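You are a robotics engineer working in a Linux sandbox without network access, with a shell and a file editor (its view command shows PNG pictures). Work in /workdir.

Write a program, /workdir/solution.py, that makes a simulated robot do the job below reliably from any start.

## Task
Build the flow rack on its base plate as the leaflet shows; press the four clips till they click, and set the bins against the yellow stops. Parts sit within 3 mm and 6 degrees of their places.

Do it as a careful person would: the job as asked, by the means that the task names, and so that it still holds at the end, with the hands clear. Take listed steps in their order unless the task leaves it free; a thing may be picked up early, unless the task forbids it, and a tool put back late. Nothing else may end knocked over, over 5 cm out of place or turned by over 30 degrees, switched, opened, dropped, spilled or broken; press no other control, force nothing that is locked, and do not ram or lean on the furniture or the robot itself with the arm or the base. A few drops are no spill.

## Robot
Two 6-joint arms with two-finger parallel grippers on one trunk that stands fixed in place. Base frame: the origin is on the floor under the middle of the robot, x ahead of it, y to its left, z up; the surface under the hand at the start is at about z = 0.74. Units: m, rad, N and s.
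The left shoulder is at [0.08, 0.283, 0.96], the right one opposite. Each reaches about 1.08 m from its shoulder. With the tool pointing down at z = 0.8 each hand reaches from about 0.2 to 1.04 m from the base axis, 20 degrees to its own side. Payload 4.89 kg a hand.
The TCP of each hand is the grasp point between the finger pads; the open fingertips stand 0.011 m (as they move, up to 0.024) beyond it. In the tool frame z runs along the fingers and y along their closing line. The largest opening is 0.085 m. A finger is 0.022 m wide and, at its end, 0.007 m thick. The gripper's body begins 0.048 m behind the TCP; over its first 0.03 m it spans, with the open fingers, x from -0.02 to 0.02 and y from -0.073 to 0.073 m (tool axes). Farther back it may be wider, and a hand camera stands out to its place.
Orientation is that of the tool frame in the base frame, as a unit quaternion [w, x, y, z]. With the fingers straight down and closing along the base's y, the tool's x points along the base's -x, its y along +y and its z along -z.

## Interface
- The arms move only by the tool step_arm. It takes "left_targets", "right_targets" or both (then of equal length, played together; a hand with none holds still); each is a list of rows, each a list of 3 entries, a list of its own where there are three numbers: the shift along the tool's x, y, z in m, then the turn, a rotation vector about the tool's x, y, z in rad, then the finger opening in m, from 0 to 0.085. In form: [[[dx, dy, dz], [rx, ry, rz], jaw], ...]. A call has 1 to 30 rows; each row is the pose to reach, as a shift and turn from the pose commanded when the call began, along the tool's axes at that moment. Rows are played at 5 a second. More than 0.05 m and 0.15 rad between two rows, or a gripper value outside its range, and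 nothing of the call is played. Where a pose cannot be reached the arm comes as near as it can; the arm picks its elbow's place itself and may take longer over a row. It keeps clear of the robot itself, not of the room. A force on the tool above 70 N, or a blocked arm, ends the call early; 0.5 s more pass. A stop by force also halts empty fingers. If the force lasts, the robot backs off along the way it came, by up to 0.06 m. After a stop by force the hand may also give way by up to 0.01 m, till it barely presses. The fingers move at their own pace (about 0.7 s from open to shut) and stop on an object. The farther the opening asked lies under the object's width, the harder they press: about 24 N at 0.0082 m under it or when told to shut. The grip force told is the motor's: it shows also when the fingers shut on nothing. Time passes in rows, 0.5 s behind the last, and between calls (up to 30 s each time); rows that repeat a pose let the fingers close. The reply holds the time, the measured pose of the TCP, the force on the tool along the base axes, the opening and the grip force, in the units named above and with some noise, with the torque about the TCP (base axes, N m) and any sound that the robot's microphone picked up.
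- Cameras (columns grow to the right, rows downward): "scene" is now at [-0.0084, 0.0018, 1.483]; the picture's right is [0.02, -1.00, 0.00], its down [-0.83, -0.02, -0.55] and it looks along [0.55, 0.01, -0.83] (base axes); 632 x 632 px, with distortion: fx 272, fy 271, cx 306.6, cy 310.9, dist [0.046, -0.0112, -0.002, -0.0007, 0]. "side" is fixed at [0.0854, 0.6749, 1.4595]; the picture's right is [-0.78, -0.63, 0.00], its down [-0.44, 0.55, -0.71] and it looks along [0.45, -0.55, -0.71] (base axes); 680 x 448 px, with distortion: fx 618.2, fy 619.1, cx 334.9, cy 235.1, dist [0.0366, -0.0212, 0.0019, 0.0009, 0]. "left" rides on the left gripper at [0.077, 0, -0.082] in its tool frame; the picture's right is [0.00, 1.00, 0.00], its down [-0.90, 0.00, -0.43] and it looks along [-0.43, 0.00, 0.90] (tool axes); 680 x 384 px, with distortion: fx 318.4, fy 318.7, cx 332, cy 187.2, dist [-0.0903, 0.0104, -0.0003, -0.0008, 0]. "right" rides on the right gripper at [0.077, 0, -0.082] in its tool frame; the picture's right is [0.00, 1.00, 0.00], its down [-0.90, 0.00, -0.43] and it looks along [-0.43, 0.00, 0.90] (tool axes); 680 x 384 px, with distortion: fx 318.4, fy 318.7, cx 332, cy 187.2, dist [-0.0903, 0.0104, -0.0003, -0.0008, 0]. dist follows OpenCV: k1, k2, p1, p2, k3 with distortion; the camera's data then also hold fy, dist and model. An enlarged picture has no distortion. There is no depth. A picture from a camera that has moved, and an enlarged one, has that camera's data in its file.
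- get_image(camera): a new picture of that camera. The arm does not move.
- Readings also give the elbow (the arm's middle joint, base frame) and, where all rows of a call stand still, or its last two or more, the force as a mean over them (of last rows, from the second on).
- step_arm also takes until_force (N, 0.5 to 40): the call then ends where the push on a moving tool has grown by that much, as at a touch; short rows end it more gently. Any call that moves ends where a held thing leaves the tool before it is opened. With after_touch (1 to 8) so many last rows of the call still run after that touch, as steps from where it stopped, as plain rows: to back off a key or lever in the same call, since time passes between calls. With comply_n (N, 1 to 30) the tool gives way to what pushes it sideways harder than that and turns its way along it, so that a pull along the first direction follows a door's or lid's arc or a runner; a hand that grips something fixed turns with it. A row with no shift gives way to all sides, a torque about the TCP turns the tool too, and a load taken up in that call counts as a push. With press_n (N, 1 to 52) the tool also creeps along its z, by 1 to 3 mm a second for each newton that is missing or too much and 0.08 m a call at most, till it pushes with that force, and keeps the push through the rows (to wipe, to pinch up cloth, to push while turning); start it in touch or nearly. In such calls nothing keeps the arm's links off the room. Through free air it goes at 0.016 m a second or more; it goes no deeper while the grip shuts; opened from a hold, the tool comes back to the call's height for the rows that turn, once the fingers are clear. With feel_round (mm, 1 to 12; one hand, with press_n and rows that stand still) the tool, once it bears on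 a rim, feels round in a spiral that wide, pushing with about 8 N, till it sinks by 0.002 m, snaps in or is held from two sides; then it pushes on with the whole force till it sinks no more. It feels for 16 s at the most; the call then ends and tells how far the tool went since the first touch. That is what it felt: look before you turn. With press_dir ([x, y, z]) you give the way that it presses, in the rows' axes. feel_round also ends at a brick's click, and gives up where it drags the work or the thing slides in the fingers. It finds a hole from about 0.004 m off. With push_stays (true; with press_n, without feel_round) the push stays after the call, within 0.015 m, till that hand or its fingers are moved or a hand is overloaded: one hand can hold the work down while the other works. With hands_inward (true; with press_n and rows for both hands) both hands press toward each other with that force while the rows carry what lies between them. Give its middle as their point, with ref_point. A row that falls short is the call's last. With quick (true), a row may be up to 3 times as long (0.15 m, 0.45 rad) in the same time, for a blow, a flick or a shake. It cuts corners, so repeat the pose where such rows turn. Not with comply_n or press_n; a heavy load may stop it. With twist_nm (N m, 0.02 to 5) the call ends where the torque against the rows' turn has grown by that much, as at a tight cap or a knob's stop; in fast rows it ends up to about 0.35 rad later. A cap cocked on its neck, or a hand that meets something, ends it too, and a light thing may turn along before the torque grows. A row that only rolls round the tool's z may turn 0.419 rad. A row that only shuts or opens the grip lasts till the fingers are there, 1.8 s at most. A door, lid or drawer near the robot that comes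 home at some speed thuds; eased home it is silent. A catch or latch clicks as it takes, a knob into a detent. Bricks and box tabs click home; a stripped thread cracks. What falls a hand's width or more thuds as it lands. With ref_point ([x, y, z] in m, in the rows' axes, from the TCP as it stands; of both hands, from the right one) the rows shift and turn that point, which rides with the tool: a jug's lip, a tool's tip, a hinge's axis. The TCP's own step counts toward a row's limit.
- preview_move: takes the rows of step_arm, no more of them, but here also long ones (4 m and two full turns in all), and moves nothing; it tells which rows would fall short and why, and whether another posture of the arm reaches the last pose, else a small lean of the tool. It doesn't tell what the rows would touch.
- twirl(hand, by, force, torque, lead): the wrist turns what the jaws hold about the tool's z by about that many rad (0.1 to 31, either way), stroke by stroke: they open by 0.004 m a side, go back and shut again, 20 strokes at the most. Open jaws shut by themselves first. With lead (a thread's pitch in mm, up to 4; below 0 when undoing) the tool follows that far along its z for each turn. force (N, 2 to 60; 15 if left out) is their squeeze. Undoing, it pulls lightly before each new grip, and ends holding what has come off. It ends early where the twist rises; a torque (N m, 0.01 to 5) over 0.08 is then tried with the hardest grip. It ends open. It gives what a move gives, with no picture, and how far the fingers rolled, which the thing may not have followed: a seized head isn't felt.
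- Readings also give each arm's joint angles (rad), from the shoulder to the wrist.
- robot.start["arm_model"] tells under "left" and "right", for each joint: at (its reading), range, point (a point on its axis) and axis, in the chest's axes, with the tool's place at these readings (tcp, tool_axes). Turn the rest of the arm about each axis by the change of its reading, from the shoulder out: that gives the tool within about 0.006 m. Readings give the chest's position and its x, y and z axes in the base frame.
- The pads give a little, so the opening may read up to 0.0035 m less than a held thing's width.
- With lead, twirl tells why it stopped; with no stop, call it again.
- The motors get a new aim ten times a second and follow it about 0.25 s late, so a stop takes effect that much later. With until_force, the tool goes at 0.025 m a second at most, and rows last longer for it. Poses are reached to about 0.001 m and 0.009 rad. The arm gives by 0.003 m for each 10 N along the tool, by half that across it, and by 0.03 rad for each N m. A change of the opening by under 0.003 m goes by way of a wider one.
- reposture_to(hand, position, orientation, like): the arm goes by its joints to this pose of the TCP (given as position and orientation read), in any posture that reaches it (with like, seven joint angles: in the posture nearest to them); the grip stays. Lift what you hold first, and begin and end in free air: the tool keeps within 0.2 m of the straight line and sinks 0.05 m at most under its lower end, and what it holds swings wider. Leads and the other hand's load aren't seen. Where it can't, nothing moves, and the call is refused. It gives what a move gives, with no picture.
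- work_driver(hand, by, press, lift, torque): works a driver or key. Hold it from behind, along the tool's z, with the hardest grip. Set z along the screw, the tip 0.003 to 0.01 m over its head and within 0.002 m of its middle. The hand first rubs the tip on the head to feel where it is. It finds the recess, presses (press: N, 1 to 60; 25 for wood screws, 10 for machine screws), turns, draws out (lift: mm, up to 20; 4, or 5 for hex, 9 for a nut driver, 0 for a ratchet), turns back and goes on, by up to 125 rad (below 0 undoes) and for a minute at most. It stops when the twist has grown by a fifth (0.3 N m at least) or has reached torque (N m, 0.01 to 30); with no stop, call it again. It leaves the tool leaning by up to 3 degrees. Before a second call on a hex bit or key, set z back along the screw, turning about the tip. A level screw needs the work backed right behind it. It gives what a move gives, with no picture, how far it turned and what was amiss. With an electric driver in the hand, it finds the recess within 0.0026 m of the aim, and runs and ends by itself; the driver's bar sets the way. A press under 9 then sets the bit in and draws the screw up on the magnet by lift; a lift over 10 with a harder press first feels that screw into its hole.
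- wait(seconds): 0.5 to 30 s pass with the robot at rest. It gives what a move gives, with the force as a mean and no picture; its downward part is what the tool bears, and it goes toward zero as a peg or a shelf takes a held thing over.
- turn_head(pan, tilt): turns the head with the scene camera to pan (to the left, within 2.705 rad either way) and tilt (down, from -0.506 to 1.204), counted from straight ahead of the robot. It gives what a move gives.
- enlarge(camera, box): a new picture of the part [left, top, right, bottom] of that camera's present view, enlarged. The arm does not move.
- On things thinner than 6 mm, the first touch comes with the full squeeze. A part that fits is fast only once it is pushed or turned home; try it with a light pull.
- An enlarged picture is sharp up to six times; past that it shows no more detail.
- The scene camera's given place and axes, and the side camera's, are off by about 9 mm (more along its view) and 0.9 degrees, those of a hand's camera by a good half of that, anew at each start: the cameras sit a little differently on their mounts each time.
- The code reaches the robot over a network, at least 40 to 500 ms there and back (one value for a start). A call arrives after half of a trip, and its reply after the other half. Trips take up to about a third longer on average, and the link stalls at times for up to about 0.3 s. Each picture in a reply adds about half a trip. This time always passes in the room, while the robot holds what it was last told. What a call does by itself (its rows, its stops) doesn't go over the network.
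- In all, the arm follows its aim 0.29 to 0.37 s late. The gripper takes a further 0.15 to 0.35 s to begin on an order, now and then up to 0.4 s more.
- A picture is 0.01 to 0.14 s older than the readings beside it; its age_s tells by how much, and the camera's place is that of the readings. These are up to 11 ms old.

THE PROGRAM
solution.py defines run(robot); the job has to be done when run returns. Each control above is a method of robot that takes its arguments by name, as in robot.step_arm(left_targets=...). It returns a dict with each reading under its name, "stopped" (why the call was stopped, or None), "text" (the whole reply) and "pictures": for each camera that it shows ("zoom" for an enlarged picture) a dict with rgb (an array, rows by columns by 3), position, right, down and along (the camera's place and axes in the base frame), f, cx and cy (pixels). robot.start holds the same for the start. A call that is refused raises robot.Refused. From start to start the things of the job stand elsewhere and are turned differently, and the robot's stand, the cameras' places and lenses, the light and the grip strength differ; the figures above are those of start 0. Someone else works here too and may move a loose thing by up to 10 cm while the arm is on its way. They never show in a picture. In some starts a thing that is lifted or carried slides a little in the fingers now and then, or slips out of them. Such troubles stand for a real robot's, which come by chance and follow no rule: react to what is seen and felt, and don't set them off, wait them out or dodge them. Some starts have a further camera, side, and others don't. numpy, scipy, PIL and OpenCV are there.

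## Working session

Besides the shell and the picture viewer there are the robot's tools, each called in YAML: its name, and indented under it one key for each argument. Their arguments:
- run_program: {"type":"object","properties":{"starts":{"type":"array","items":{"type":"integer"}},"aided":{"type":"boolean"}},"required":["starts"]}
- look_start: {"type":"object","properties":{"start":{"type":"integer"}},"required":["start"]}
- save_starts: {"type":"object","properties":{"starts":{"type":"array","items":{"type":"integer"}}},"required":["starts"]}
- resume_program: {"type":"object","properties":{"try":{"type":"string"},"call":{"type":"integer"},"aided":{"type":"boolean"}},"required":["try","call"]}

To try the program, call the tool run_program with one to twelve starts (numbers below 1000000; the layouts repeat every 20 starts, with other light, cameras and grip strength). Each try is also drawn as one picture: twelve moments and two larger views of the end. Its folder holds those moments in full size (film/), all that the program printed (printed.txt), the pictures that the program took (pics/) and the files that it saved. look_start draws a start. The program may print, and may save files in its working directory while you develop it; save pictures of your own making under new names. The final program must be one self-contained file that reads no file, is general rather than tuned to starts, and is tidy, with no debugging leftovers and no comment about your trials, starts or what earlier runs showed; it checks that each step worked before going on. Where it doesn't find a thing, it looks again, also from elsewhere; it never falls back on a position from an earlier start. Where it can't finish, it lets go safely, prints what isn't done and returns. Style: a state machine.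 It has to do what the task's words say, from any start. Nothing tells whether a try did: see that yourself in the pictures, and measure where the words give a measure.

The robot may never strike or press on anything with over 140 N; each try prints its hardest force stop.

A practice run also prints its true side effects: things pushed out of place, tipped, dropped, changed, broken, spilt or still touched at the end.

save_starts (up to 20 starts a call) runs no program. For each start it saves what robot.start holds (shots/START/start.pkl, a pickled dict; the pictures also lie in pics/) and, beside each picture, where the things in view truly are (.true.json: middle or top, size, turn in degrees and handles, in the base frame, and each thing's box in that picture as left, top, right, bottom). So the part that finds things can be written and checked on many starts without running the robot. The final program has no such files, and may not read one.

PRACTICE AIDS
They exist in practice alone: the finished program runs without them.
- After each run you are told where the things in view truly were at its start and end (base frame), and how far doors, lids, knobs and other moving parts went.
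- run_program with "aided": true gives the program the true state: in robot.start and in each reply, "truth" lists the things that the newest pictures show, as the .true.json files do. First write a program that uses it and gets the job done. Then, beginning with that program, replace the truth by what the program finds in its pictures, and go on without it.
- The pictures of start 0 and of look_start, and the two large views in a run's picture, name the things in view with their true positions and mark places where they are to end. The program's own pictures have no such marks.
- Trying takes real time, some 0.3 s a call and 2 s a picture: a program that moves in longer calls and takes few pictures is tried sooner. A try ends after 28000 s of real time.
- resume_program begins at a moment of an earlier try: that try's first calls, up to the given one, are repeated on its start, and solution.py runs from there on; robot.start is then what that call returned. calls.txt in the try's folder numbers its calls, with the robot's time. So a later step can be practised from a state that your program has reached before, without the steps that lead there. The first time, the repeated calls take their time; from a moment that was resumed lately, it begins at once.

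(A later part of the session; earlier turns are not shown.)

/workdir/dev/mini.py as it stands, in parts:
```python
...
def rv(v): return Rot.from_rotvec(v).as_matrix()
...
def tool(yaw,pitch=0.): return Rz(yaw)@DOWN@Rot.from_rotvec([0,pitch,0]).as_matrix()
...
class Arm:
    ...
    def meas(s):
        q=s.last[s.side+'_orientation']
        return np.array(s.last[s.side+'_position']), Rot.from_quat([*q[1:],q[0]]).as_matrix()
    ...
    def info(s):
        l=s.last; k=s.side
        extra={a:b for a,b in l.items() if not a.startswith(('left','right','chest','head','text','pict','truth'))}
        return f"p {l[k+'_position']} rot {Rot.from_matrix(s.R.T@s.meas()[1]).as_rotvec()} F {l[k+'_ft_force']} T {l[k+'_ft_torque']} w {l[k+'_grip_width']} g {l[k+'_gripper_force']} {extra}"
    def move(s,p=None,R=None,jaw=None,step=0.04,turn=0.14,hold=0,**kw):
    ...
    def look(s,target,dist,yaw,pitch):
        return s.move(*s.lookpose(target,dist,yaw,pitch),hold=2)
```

```bash
cd /workdir; cut -c1-200 runs/004_start0/printed.txt | grep -v '^p.*stopped in row' | head -26; python3 -c "
from PIL import Image
import pickle
P=pickle.load(open('runs/004_start0/pics.pkl','rb'))
for j in range(6):
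  o=Image.new('RGB',(680*3,384*2))
  for i in range(5): o.paste(Image.fromarray(P[5*j+i][1]['rgb']),(680*(i%3),384*(i//3)))
  o.save(f'/tmp/p{j}.png')
"
```

```text
[0.162, -0.077, 0.0, 2.34, 3.274, 0.939, -0.354] [ 0.1646 -0.0778  0.      2.3407  3.2731  0.9434 -0.3531]
saddle p [0.3148, 0.241, 0.7761] rot [ 0.0012  0.0016 -0.0036] F [-0.8, 0.0, 0.8] T [-0.03, -0.02, 0.01] w 0.0603 g 0.0 {'stopped': None, 't': 11.3}
p [0.315, 0.241, 0.7764] rot [ 0.004   0.002  -0.0036] F [-0.2, 0.0, -1.1] T [0.02, 0.0, 0.02] w 0.0356 g 24.0 {'stopped': None, 't': 13.5}
p [0.3152, 0.2413, 0.9505] rot [ 0.0028  0.0004 -0.0036] F [1.0, 0.5, 0.0] T [0.02, -0.03, -0.01] w 0.0356 g 24.2 {'stopped': None, 't': 16.0}
STOP [0.315 0.242 0.773] p [0.3151, 0.2416, 0.7761] rot [0.0012 0.0016 0.0008] F [-0.5, -0.1, -0.6] T [0.03, 0.01, -0.04] w 0.0356 g 23.7 {'stopped': "stopped in row 1 (left hand): the force on the to
STOP [0.401 0.123 0.768] p [0.401, 0.1227, 0.7835] rot [-0.0022  0.0059  0.0004] F [1.3, -1.0, 0.6] T [0.01, 0.02, 0.0] w 0.0504 g 0.1 {'stopped': "stopped in row 1 (left hand): the force on the tool 
clip p [0.401, 0.1227, 0.7835] rot [0. 0. 0.] F [1.3, -1.0, 0.6] T [0.01, 0.02, 0.0] w 0.0504 g 0.1 {'stopped': "stopped in row 1 (left hand): the force on the tool changed by as much as was asked; th
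p [0.4009, 0.1227, 0.7838] rot [ 0.0021 -0.0019  0.    ] F [-0.4, -0.2, 1.2] T [-0.01, 0.02, -0.01] w 0.0241 g 23.6 {'stopped': None, 't': 52.2}
p [0.4001, 0.1236, 0.9505] rot [0. 0. 0.] F [0.8, -0.2, -1.0] T [-0.01, 0.0, 0.04] w 0.0241 g 23.7 {'stopped': None, 't': 54.5}
STOP [0.401 0.123 0.765] p [0.4006, 0.1235, 0.7822] rot [ 0.0002 -0.006  -0.0036] F [0.6, -0.2, 0.3] T [-0.03, -0.05, 0.0] w 0.0241 g 24.1 {'stopped': "stopped in row 1 (left hand): the force on the t
sign p [0.3065, 0.0612, 0.794] rot [-0.      0.0028  0.0014] F [0.7, 0.4, -0.9] T [0.03, 0.02, -0.01] w 0.0296 g 0.1 {'stopped': None, 't': 87.9}
p [0.3064, 0.0613, 0.794] rot [-0.      0.0028  0.0014] F [-0.5, -0.5, -0.3] T [0.0, 0.05, -0.01] w 0.003 g 19.1 {'stopped': None, 't': 90.1}
p [0.3066, 0.0602, 0.95] rot [-0.     -0.      0.0014] F [-0.2, -0.8, -0.7] T [-0.01, 0.0, -0.02] w 0.003 g 18.6 {'stopped': None, 't': 92.2}
STOP [0.306 0.06  0.792] p [0.3063, 0.0605, 0.794] rot [0.0014 0.0014 0.0028] F [-0.3, 0.4, -0.7] T [0.0, 0.01, 0.02] w 0.003 g 19.4 {'stopped': "stopped in row 1 (left hand): the force on the tool ch
STOP [0.396 0.288 0.785] p [0.3972, 0.2886, 0.7967] rot [ 0.0019  0.006  -0.0025] F [0.0, -0.5, 0.8] T [-0.02, -0.01, 0.01] w 0.0756 g 0.0 {'stopped': "stopped in row 1 (left hand): the force on the t
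bin p [0.3972, 0.2886, 0.7967] rot [0. 0. 0.] F [0.0, -0.5, 0.8] T [-0.02, -0.01, 0.01] w 0.0756 g 0.0 {'stopped': "stopped in row 1 (left hand): the force on the tool changed by as much as was asked;
STOP [0.3972 0.2886 0.7967] p [0.3987, 0.2902, 0.8048] rot [-0.014  -0.0061  0.006 ] F [-0.5, 8.1, 24.0] T [0.16, 0.0, -0.04] w 0.0001 g 14.3 {'stopped': None, 't': 128.4}
p [0.3987, 0.2902, 0.8048] rot [0. 0. 0.] F [-0.5, 8.1, 24.0] T [0.16, 0.0, -0.04] w 0.0001 g 14.3 {'stopped': None, 't': 128.4}
STOP [0.396 0.288 0.95 ] p [0.3963, 0.2884, 0.8224] rot [0.0079 0.0121 0.0001] F [0.5, 0.5, -1.5] T [-0.06, 0.08, -0.01] w 0.0001 g 19.1 {'stopped': 'stopped in row 3 (left hand): the held thing left 
STOP [0.62  0.08  1.104] p [0.6153, 0.0795, 1.1082] rot [ 0.0034 -0.0073  0.0053] F [0.2, -0.6, 0.5] T [0.03, -0.03, -0.04] w 0.0001 g 19.7 {'stopped': None, 't': 133.8}
STOP [0.396 0.288 0.795] p [0.3966, 0.2857, 0.7996] rot [ 0.004  -0.002  -0.0025] F [-3.7, -0.6, 22.3] T [0.16, 0.12, 0.03] w 0.0001 g 20.0 {'stopped': None, 't': 150.7}
STOP [0.396 0.288 0.782] p [0.397, 0.2858, 0.8001] rot [ 0.002 -0.002  0.   ] F [0.5, 0.4, 2.5] T [0.03, 0.01, 0.01] w 0.0001 g 19.4 {'stopped': "stopped in row 1 (left hand): the force on the tool ch
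post p [0.3803, 0.187, 0.8102] rot [-0.006  0.006 -0.004] F [-1.3, -0.2, 0.5] T [0.0, -0.04, -0.01] w 0.0605 g 0.1 {'stopped': None, 't': 162.1}
p [0.3802, 0.187, 0.8103] rot [-0.006  0.006 -0.004] F [-0.7, -0.5, -0.1] T [-0.01, -0.02, 0.0] w 0.0282 g 24.3 {'stopped': None, 't': 164.5}
p [0.3806, 0.187, 0.9495] rot [-0.002  0.002 -0.004] F [-0.3, -0.2, -1.4] T [0.01, 0.01, 0.0] w 0.0282 g 23.8 {'stopped': None, 't': 166.6}
STOP [0.38  0.188 0.807] p [0.381, 0.1872, 0.8102] rot [-0.002  0.    -0.006] F [0.2, 0.0, 0.9] T [-0.02, -0.06, 0.01] w 0.0277 g 24.0 {'stopped': "stopped in row 1 (left hand): the force on the tool 
```

View /tmp/p0.png

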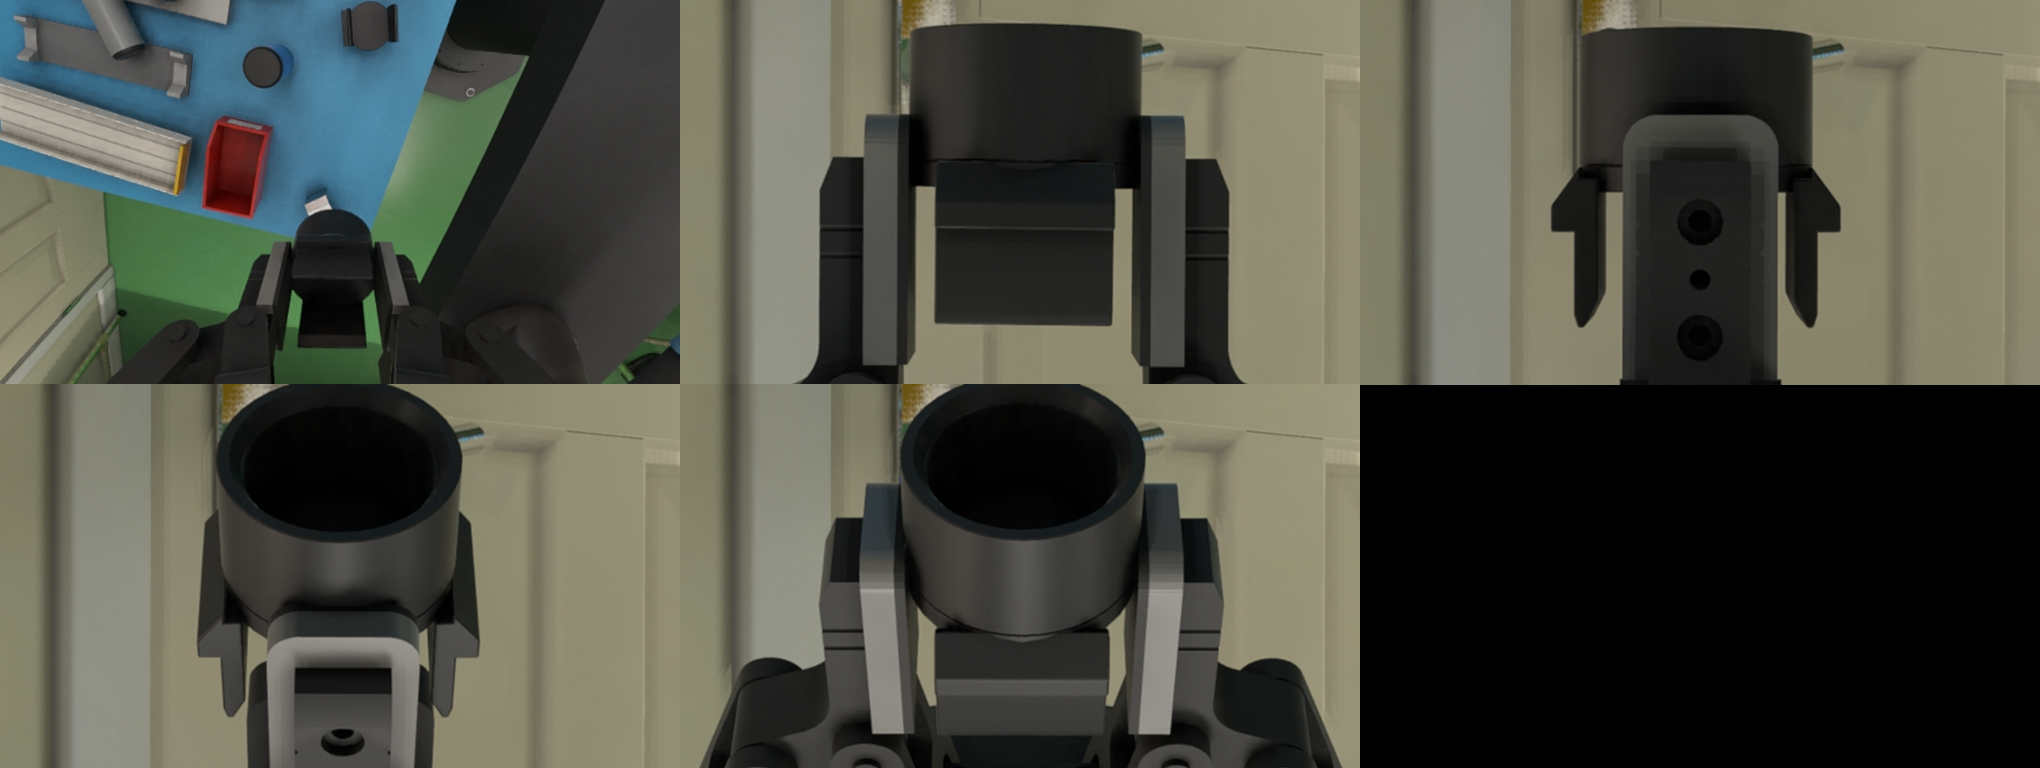

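View /tmp/p1.png

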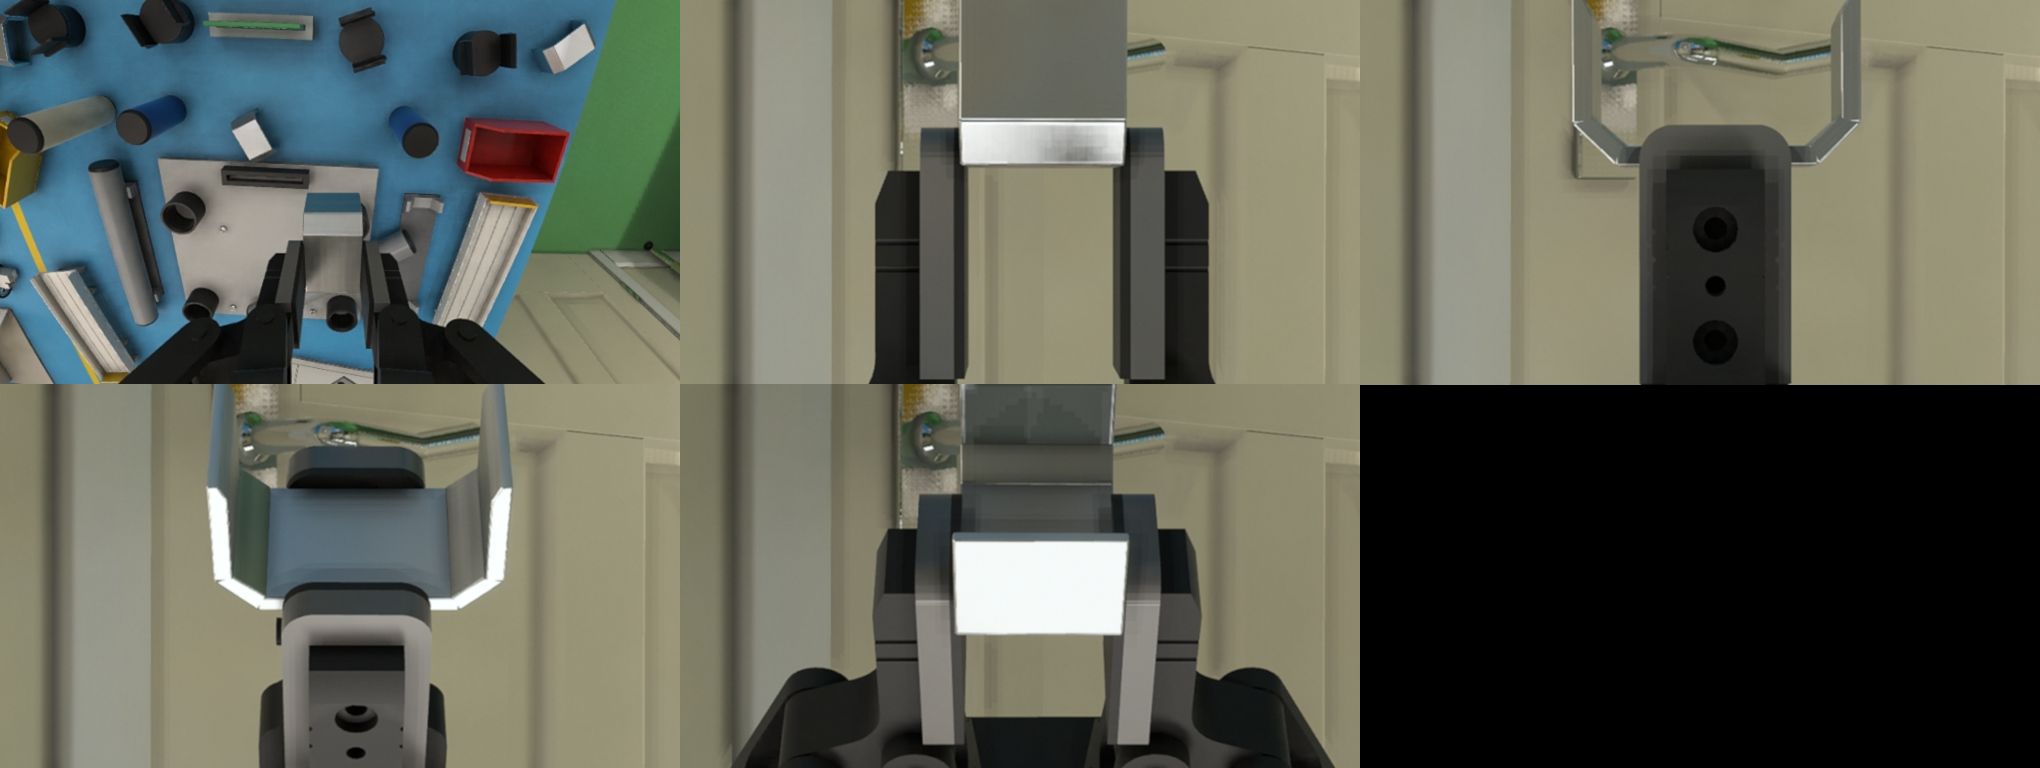

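View /tmp/p5.png

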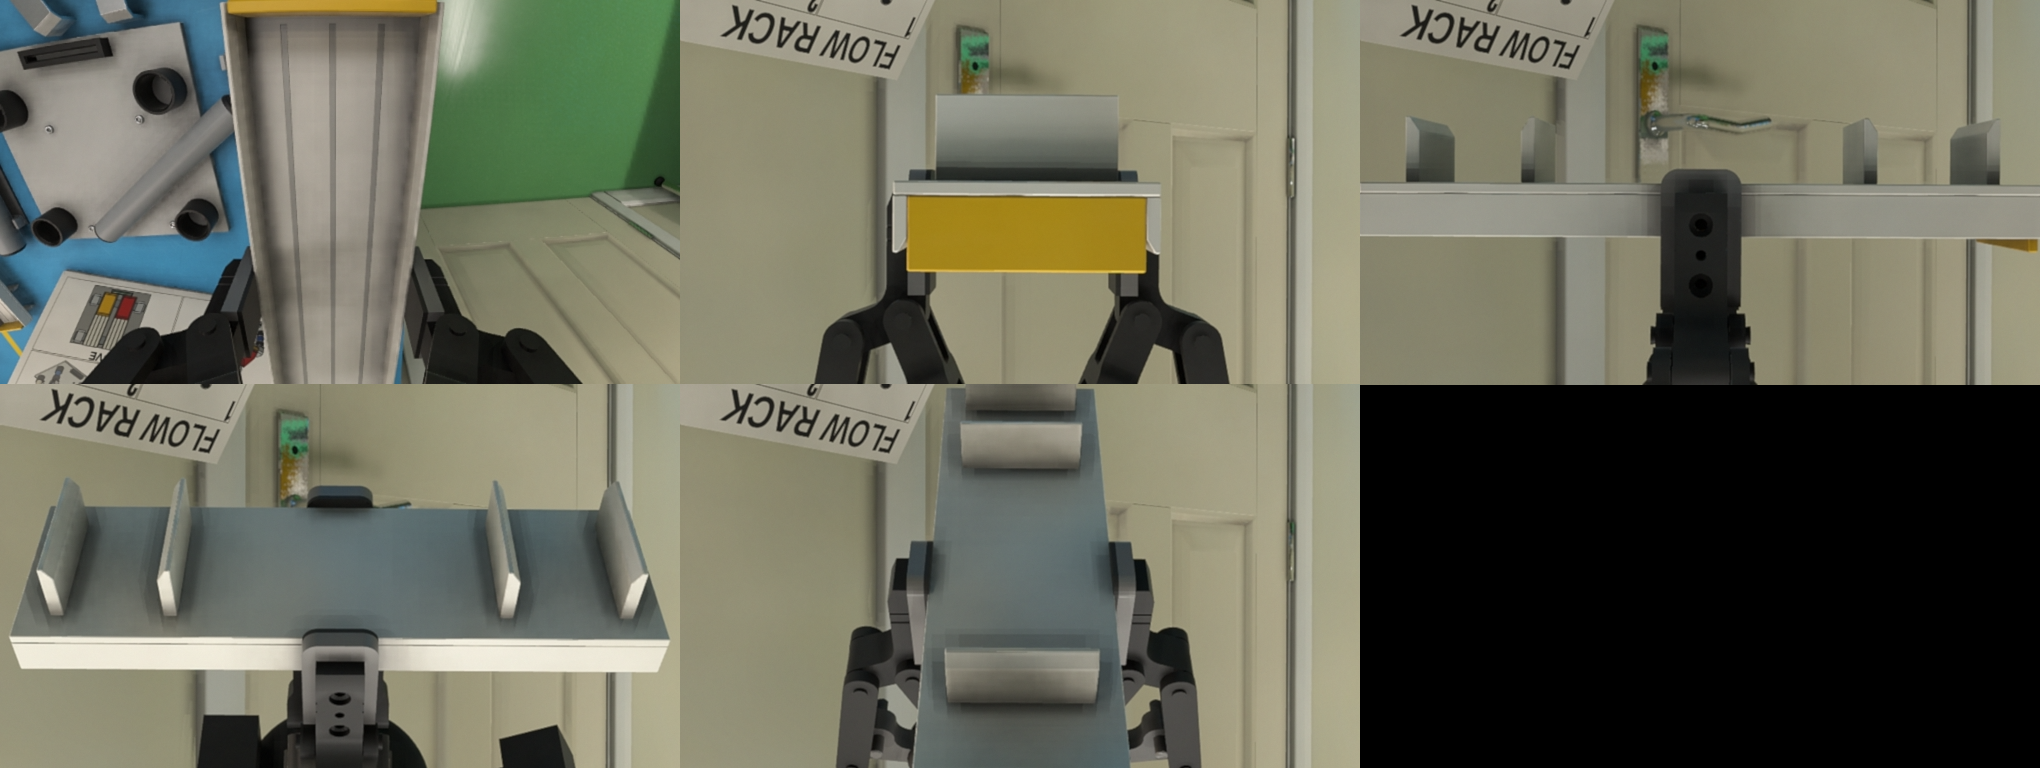

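View /tmp/p3.png

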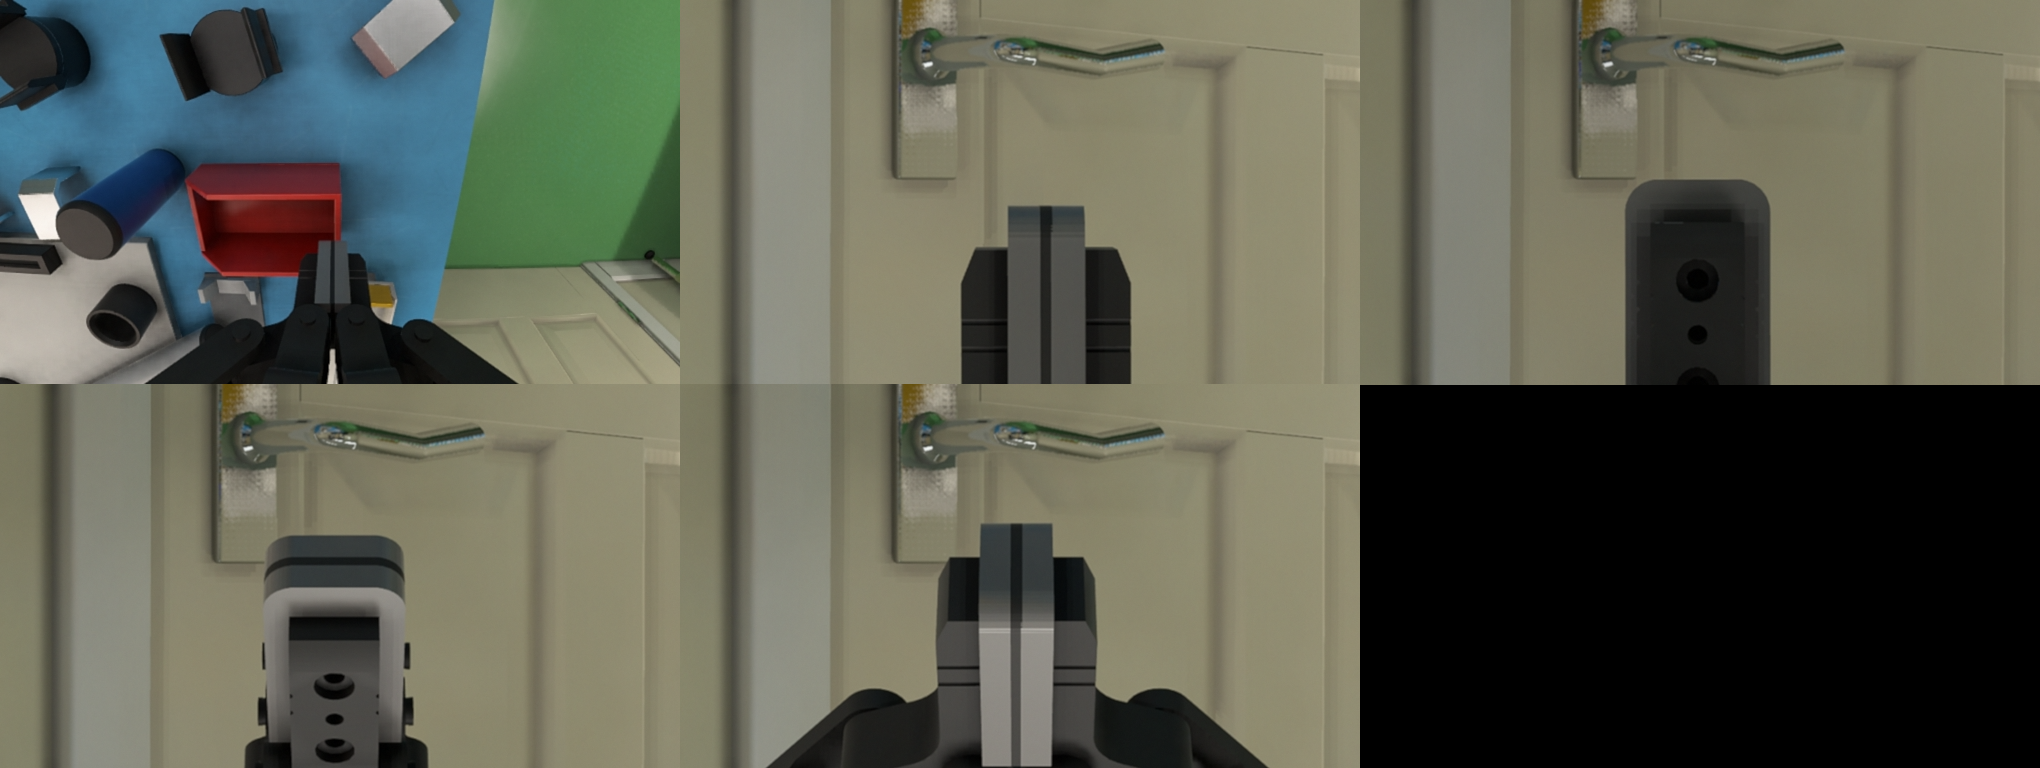

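View /tmp/p2.png

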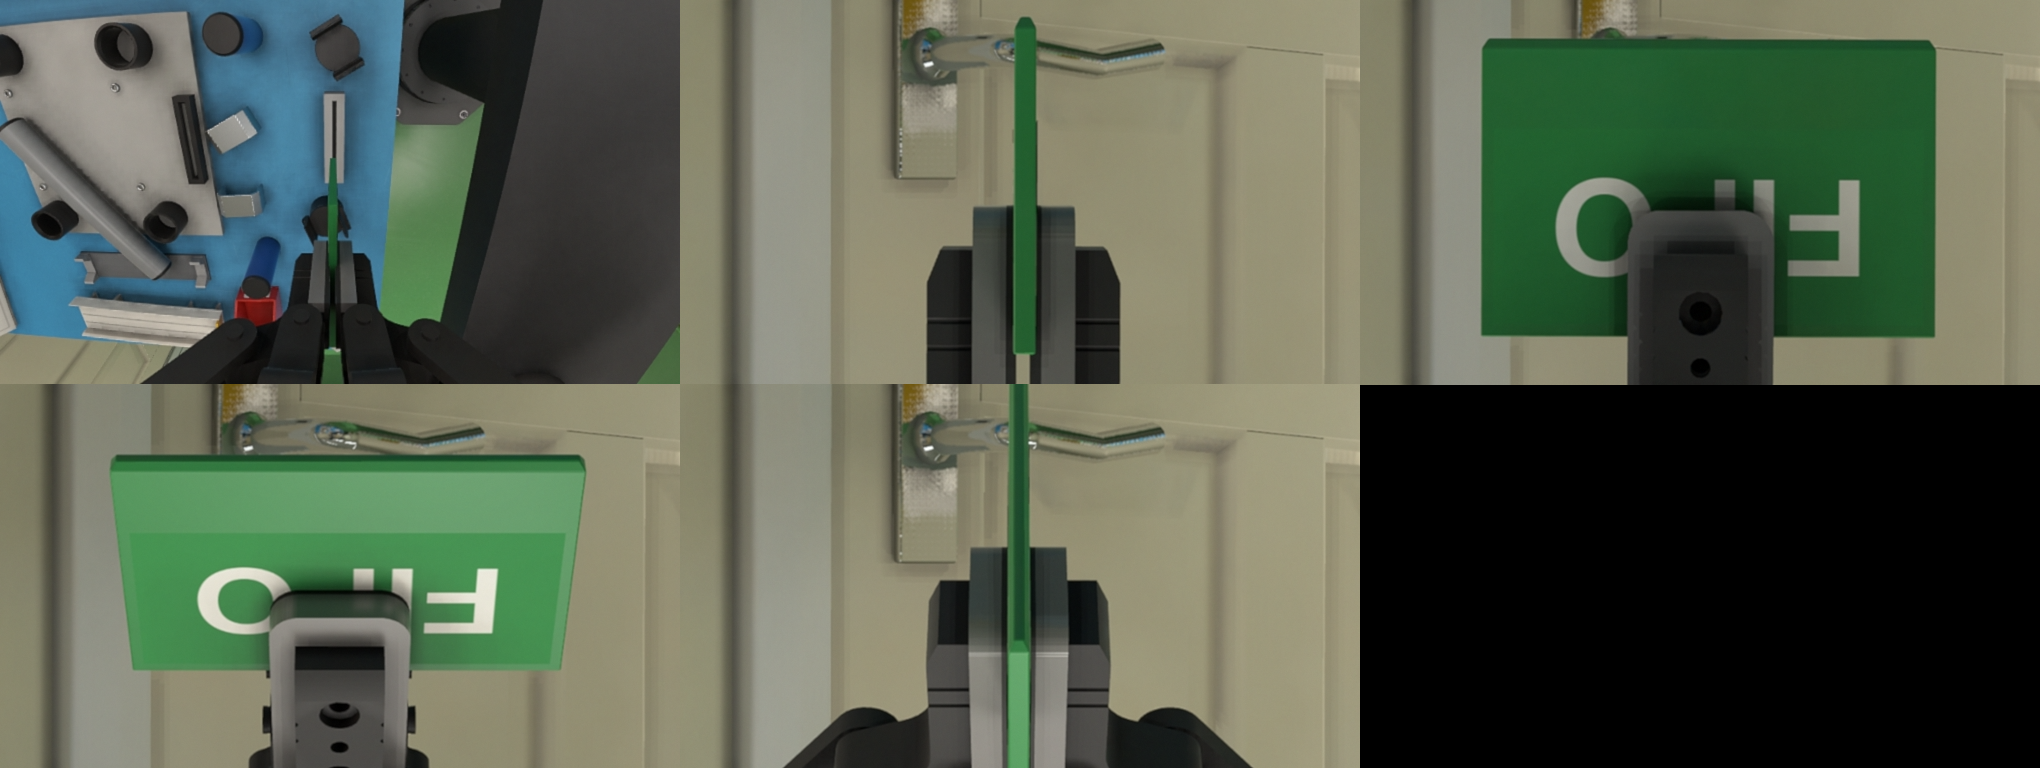

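```bash
cd /workdir; cat dev/mini.py > solution.py; cat >> solution.py <<'EOF'
def run(robot):
    L=Arm(robot,'left'); R=Arm(robot,'right')
    out=[]
    def snap(name,cam,box=None):
        r=robot.enlarge(camera=cam,box=box) if box else robot.get_image(camera=cam)
        out.append((name,cam,r['pictures']['zoom' if box else cam],L.meas(),R.meas()))
    def B(z,cx=332,cy=187): return [int(cx-340/z),int(cy-192/z),int(cx+340/z),int(cy+192/z)]
    P=[0.52,0.06,0.75]
    R.move([0.45,-0.55,1.1])
    for A,sg in ((L,1),(R,-1)):
        for yaw,pitch,d in ((0,0.44,0.36),(-70,0.1,0.34),(0,-0.1,0.36),(70,0.44,0.42),(-140,0.3,0.36)):
            if yaw==-140: A.look(P,d,-sg*0.5,pitch)
            A.look(P,d,np.radians(yaw*sg),pitch); snap(f'plate',A.side,B(1.6)); snap('platefull',A.side)
        A.look(P,0.36,0,0.44)
        if A is L:
            for nm,t,views in (('slot',[0.44,0.06,0.755],[(0,0.44),(0,-0.2),(-90,-0.1)]),('socket',[0.48,-0.025,0.76],[(0,0.44),(0,-0.1)]),('holder',[0.306,0.06,0.75],[(-90,0.44),(-150,0)]),('cradle',[0.536,0.22,0.75],[(-90,0.44),(0,-0.1)])):
                for yaw,pitch in views:
                    A.look(t,0.3,np.radians(yaw),pitch); snap(nm,'left',B(3 if nm=='cradle' else 5))
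            A.look([0.75,0.0,0.79],0.3,np.radians(-12),-0.6); snap('leaf','left'); snap('leaf','left',B(3))
            A.move([0.45,0.55,1.1],tool(0))
    C=np.array([0.62,0.08,1.08]); Y=np.radians(50)
    R.look(C,0.30,Y,-np.radians(64.5))
    for j in (0.085,0.04,0.0):
        L.move(C-[0,0,0.06],tool(Y),jaw=j,hold=3); snap('grip','right',B(1.5))
    L.move(C-[0,0,0.06],tool(Y-np.pi/2),hold=3); snap('grip','right',B(1.5))
    for name,xy,yaw,z,op,dz,box in [
              ('clip',[0.401,0.123],3,0.784,0.05,0.030,B(6)),
              ('bin',[0.396,0.288],91,0.79,0.065,0.03,B(5)),
              ('post',[0.38,0.188],0,0.81,0.06,0.035,B(4)),
              ('rail',[0.56,0.124],125-180,0.778,0.05,0.016,B(2.5))]:
        Rg=tool(np.radians(yaw))
        L.move([*xy,0.95],Rg,jaw=op); L.move([*xy,z+0.03]); L.move([*xy,z],until_force=4,hold=2); print(name,L.info()[:130])
        L.move(jaw=0.0,hold=2)
        L.move([*xy,0.95],hold=2); snap(name+'_own','left')
        for a,t in ((0,0),(-np.pi/2,0),(-np.pi/4,-0.6)):
            Rr=rv(np.array([-np.sin(Y),np.cos(Y),0])*t)@tool(Y+a)
            L.move(C-Rr[:,2]*dz,Rr,hold=2); snap(f'{name}_{a:.1f}_{t}','right',box)
        L.move([*xy,0.95],Rg); L.move([*xy,z+0.01]); L.move([*xy,z-0.003],until_force=3); L.move(jaw=op,hold=2); L.move([*xy,0.95])
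    pickle.dump(out,open('pics.pkl','wb'))
    print(' '*1500)
EOF
```

```text
(no output)
```

run_program:
  starts: [0]
  aided: true

```text
start 0: the program ran to its end; ended at 259 s after 134 calls; force stops 1, the hardest at 70 N; side effects: none; picture: runs/005_start0/film.png
truly, at the start (base frame, m): long cream post middle [0.382, -0.1, 0.787], turned -172.0 degrees; black pipe saddle middle [0.314, 0.142, 0.762], turned -69.0 degrees; long cream post middle [0.348, -0.227, 0.787], turned -42.0 degrees; black pipe saddle middle [0.303, -0.019, 0.762], turned -150.0 degrees; short blue post middle [0.38, 0.188, 0.775], turned -172.0 degrees; black pipe saddle middle [0.315, 0.242, 0.762], turned -165.0 degrees; short blue post middle [0.381, -0.03, 0.775], turned -91.0 degrees; black pipe saddle middle [0.307, -0.121, 0.762], turned -66.0 degrees; grey pipe rail middle [0.56, 0.124, 0.762], turned 125.0 degrees; grey pipe rail middle [0.536, -0.1, 0.76], turned 0.0 degrees; white glide track middle [0.539, 0.292, 0.759], turned -94.0 degrees; small red bin middle [0.396, 0.288, 0.761], turned 1.0 degrees; white glide track middle [0.667, -0.184, 0.759], turned 100.0 degrees; small yellow bin middle [0.431, -0.21, 0.761], turned -120.0 degrees; green sign middle [0.306, 0.06, 0.766], turned -90.0 degrees; steel pipe clip middle [0.401, 0.123, 0.753], turned -87.0 degrees
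truly, at the end (base frame, m): long cream post middle [0.382, -0.1, 0.787], turned -172.0 degrees; black pipe saddle middle [0.314, 0.142, 0.762], turned -69.0 degrees; long cream post middle [0.348, -0.227, 0.787], turned -42.0 degrees; black pipe saddle middle [0.303, -0.019, 0.762], turned -150.0 degrees; short blue post middle [0.381, 0.187, 0.775], turned -172.0 degrees; black pipe saddle middle [0.315, 0.242, 0.762], turned -165.0 degrees; short blue post middle [0.381, -0.03, 0.775], turned -91.0 degrees; black pipe saddle middle [0.307, -0.121, 0.762], turned -66.0 degrees; grey pipe rail middle [0.572, 0.107, 0.762], turned 132.0 degrees; grey pipe rail middle [0.536, -0.1, 0.76], turned 0.0 degrees; white glide track middle [0.539, 0.292, 0.759], turned -94.0 degrees; small red bin middle [0.396, 0.288, 0.761], turned 1.0 degrees; white glide track middle [0.667, -0.184, 0.759], turned 100.0 degrees; small yellow bin middle [0.431, -0.21, 0.761], turned -120.0 degrees; green sign middle [0.306, 0.06, 0.766], turned -90.0 degrees; steel pipe clip middle [0.4, 0.123, 0.753], turned -87.0 degrees
ot [0.0009 0.0018 0.0032] F [-1.7, 1.3, 2.8] T [-0.06, -0.02, -0.02] w 0.0001 g 14.5 {'stopped': 'stopped in row 5 (left hand): the force on the tool passed its limit at 70 N (the readings are from after the stop); the commanded pose is now the measured one', 't': 254.1, 'stops so far': '1, the hardest at 70 N', 'stopped in row 5 (left hand)': 'the force on the tool passed its limit at 70 N (the readings are from after the stop); the commanded pose is now the measured one'}
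STOP [0.56  0.124 0.775] p [0.5597, 0.1247, 0.7997] rot [0. 0. 0.] F [0.6, -1.0, 0.1] T [0.02, 0.02, -0.01] w 0.0001 g 19.1 {'stopped': "stopped in row 1 (left hand): the force on the tool changed by as much as was asked; the commanded pose now lies on the row's line, as far along as the tool got", 't': 255.1, 'stops so far': '1, the hardest at 70 N', 'stopped in row 1 (left hand)': "the force on the tool changed by as much as was asked; the commanded pose now lies on the row's line, as far along as the tool got"}
```

```bash
cd /workdir; cut -c1-260 runs/005_start0/printed.txt | head -16; cat > dev/sheet.py <<'EOF'
from PIL import Image
import numpy as np
def sheet(ims,cols=3,path='/tmp/a.png',scale=1):
    ims=[Image.fromarray(np.asarray(i)) for i in ims]
    w=max(i.width for i in ims);h=max(i.height for i in ims)
    o=Image.new('RGB',(w*cols,h*((len(ims)+cols-1)//cols)))
    for k,i in enumerate(ims): o.paste(i,(w*(k%cols),h*(k//cols)))
    if scale!=1: o=o.resize((int(o.width*scale),int(o.height*scale)),Image.LANCZOS)
    o.save(path)
EOF
cd dev; python3 -c "
from sheet import *
import pickle
P=pickle.load(open('../runs/005_start0/pics.pkl','rb'))
print([(i,p[0]) for i,p in enumerate(P)])
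sheet([P[i][2]['rgb'] for i in (0,2,10,11,12,13,14,15,17,18,19,20)],3,'/tmp/a.png',0.85)
sheet([P[i][2]['rgb'] for i in (31,33,34,37,39,40,41,42,44)],3,'/tmp/b.png',0.85)
"
```

```text
clip p [0.4014, 0.1234, 0.7836] rot [-0.0039 -0.0021  0.0064] F [0.7, 0.1, 0.1] T [-0.01, 0.0, 0.02] w 0.0498 g 0.0 {'stopped': None, '
STOP [0.401 0.123 0.781] p [0.4009, 0.123, 0.7838] rot [-0.0019 -0.004   0.0024] F [-0.1, 0.2, 0.3] T [-0.01, 0.05, 0.04] w 0.0238 g 23.6 {'stopped': "stopped in row 1 (left hand): the force on the tool changed by as much as was asked; the commanded pose now l
bin p [0.3969, 0.288, 0.7887] rot [-0.0015  0.0042 -0.0052] F [-0.4, -0.2, 0.1] T [0.01, -0.01, 0.02] w 0.0647 g 0.1 {'stopped': None,
STOP [0.396 0.288 0.787] p [0.3957, 0.2884, 0.7955] rot [-0.0015  0.0042 -0.0052] F [0.7, 0.5, -0.8] T [0.02, 0.0, -0.01] w 0.0478 g 23.1 {'stopped': "stopped in row 1 (left hand): the force on the tool changed by as much as was asked; the commanded pose now l
post p [0.3801, 0.1877, 0.8112] rot [-0.006  0.006 -0.002] F [0.4, 0.1, -1.1] T [0.0, -0.01, 0.01] w 0.0604 g 0.1 {'stopped': None, 't'
STOP [0.38  0.188 0.807] p [0.3808, 0.1868, 0.8114] rot [0.    0.002 0.006] F [-0.5, -0.1, 0.5] T [0.0, 0.03, -0.02] w 0.0281 g 24.2 {'stopped': "stopped in row 1 (left hand): the force on the tool changed by as much as was asked; the commanded pose now lies o
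STOP [0.56  0.124 0.778] p [0.5608, 0.1248, 0.7878] rot [-0.0009 -0.0018 -0.0058] F [0.2, -0.4, 1.7] T [0.01, -0.01, 0.01] w 0.0502 g 0.2 {'stopped': "stopped in row 1 (left hand): the force on the tool changed by as much as was asked; the commanded pose now l
rail p [0.5608, 0.1248, 0.7878] rot [0. 0. 0.] F [0.2, -0.4, 1.7] T [0.01, -0.01, 0.01] w 0.0502 g 0.2 {'stopped': "stopped in row 1 (l
STOP [0.62  0.08  1.096] p [0.591, 0.1005, 1.0262] rot [-0.0029 -0.0036  0.8727] F [0.5, 0.0, 0.3] T [0.01, 0.03, -0.01] w 0.0001 g 17.9 {'stopped': 'stopped in row 9 (left hand): the held thing left the tool; the commanded pose is now the measured one', 't': 
STOP [0.56  0.124 0.788] p [0.5595, 0.1247, 0.7996] rot [0.0009 0.0018 0.0032] F [-1.7, 1.3, 2.8] T [-0.06, -0.02, -0.02] w 0.0001 g 14.5 {'stopped': 'stopped in row 5 (left hand): the force on the tool passed its limit at 70 N (the readings are from after the
STOP [0.56  0.124 0.775] p [0.5597, 0.1247, 0.7997] rot [0. 0. 0.] F [0.6, -1.0, 0.1] T [0.02, 0.02, -0.01] w 0.0001 g 19.1 {'stopped': "stopped in row 1 (left hand): the force on the tool changed by as much as was asked; the commanded pose now lies on the row
                                                                                                                                                                                                                                                                    
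[(0, 'plate'), (1, 'platefull'), (2, 'plate'), (3, 'platefull'), (4, 'plate'), (5, 'platefull'), (6, 'plate'), (7, 'platefull'), (8, 'plate'), (9, 'platefull'), (10, 'slot'), (11, 'slot'), (12, 'slot'), (13, 'socket'), (14, 'socket'), (15, 'holder'), (16, 'holder'), (17, 'cradle'), (18, 'cradle'), (19, 'leaf'), (20, 'leaf'), (21, 'plate'), (22, 'platefull'), (23, 'plate'), (24, 'platefull'), (25, 'plate'), (26, 'platefull'), (27, 'plate'), (28, 'platefull'), (29, 'plate'), (30, 'platefull'), (31, 'grip'), (32, 'grip'), (33, 'grip'), (34, 'grip'), (35, 'clip_own'), (36, 'clip_0.0_0'), (37, 'clip_-1.6_0'), (38, 'clip_-0.8_-0.6'), (39, 'bin_own'), (40, 'bin_0.0_0'), (41, 'bin_-1.6_0'), (42, 'bin_-0.8_-0.6'), (43, 'post_own'), (44, 'post_0.0_0'), (45, 'post_-1.6_0'), (46, 'post_-0.8_-0.6'), (47, 'rail_own'), (48, 'rail_0.0_0'), (49, 'rail_-1.6_0'), (50, 'rail_-0.8_-0.6')]
```

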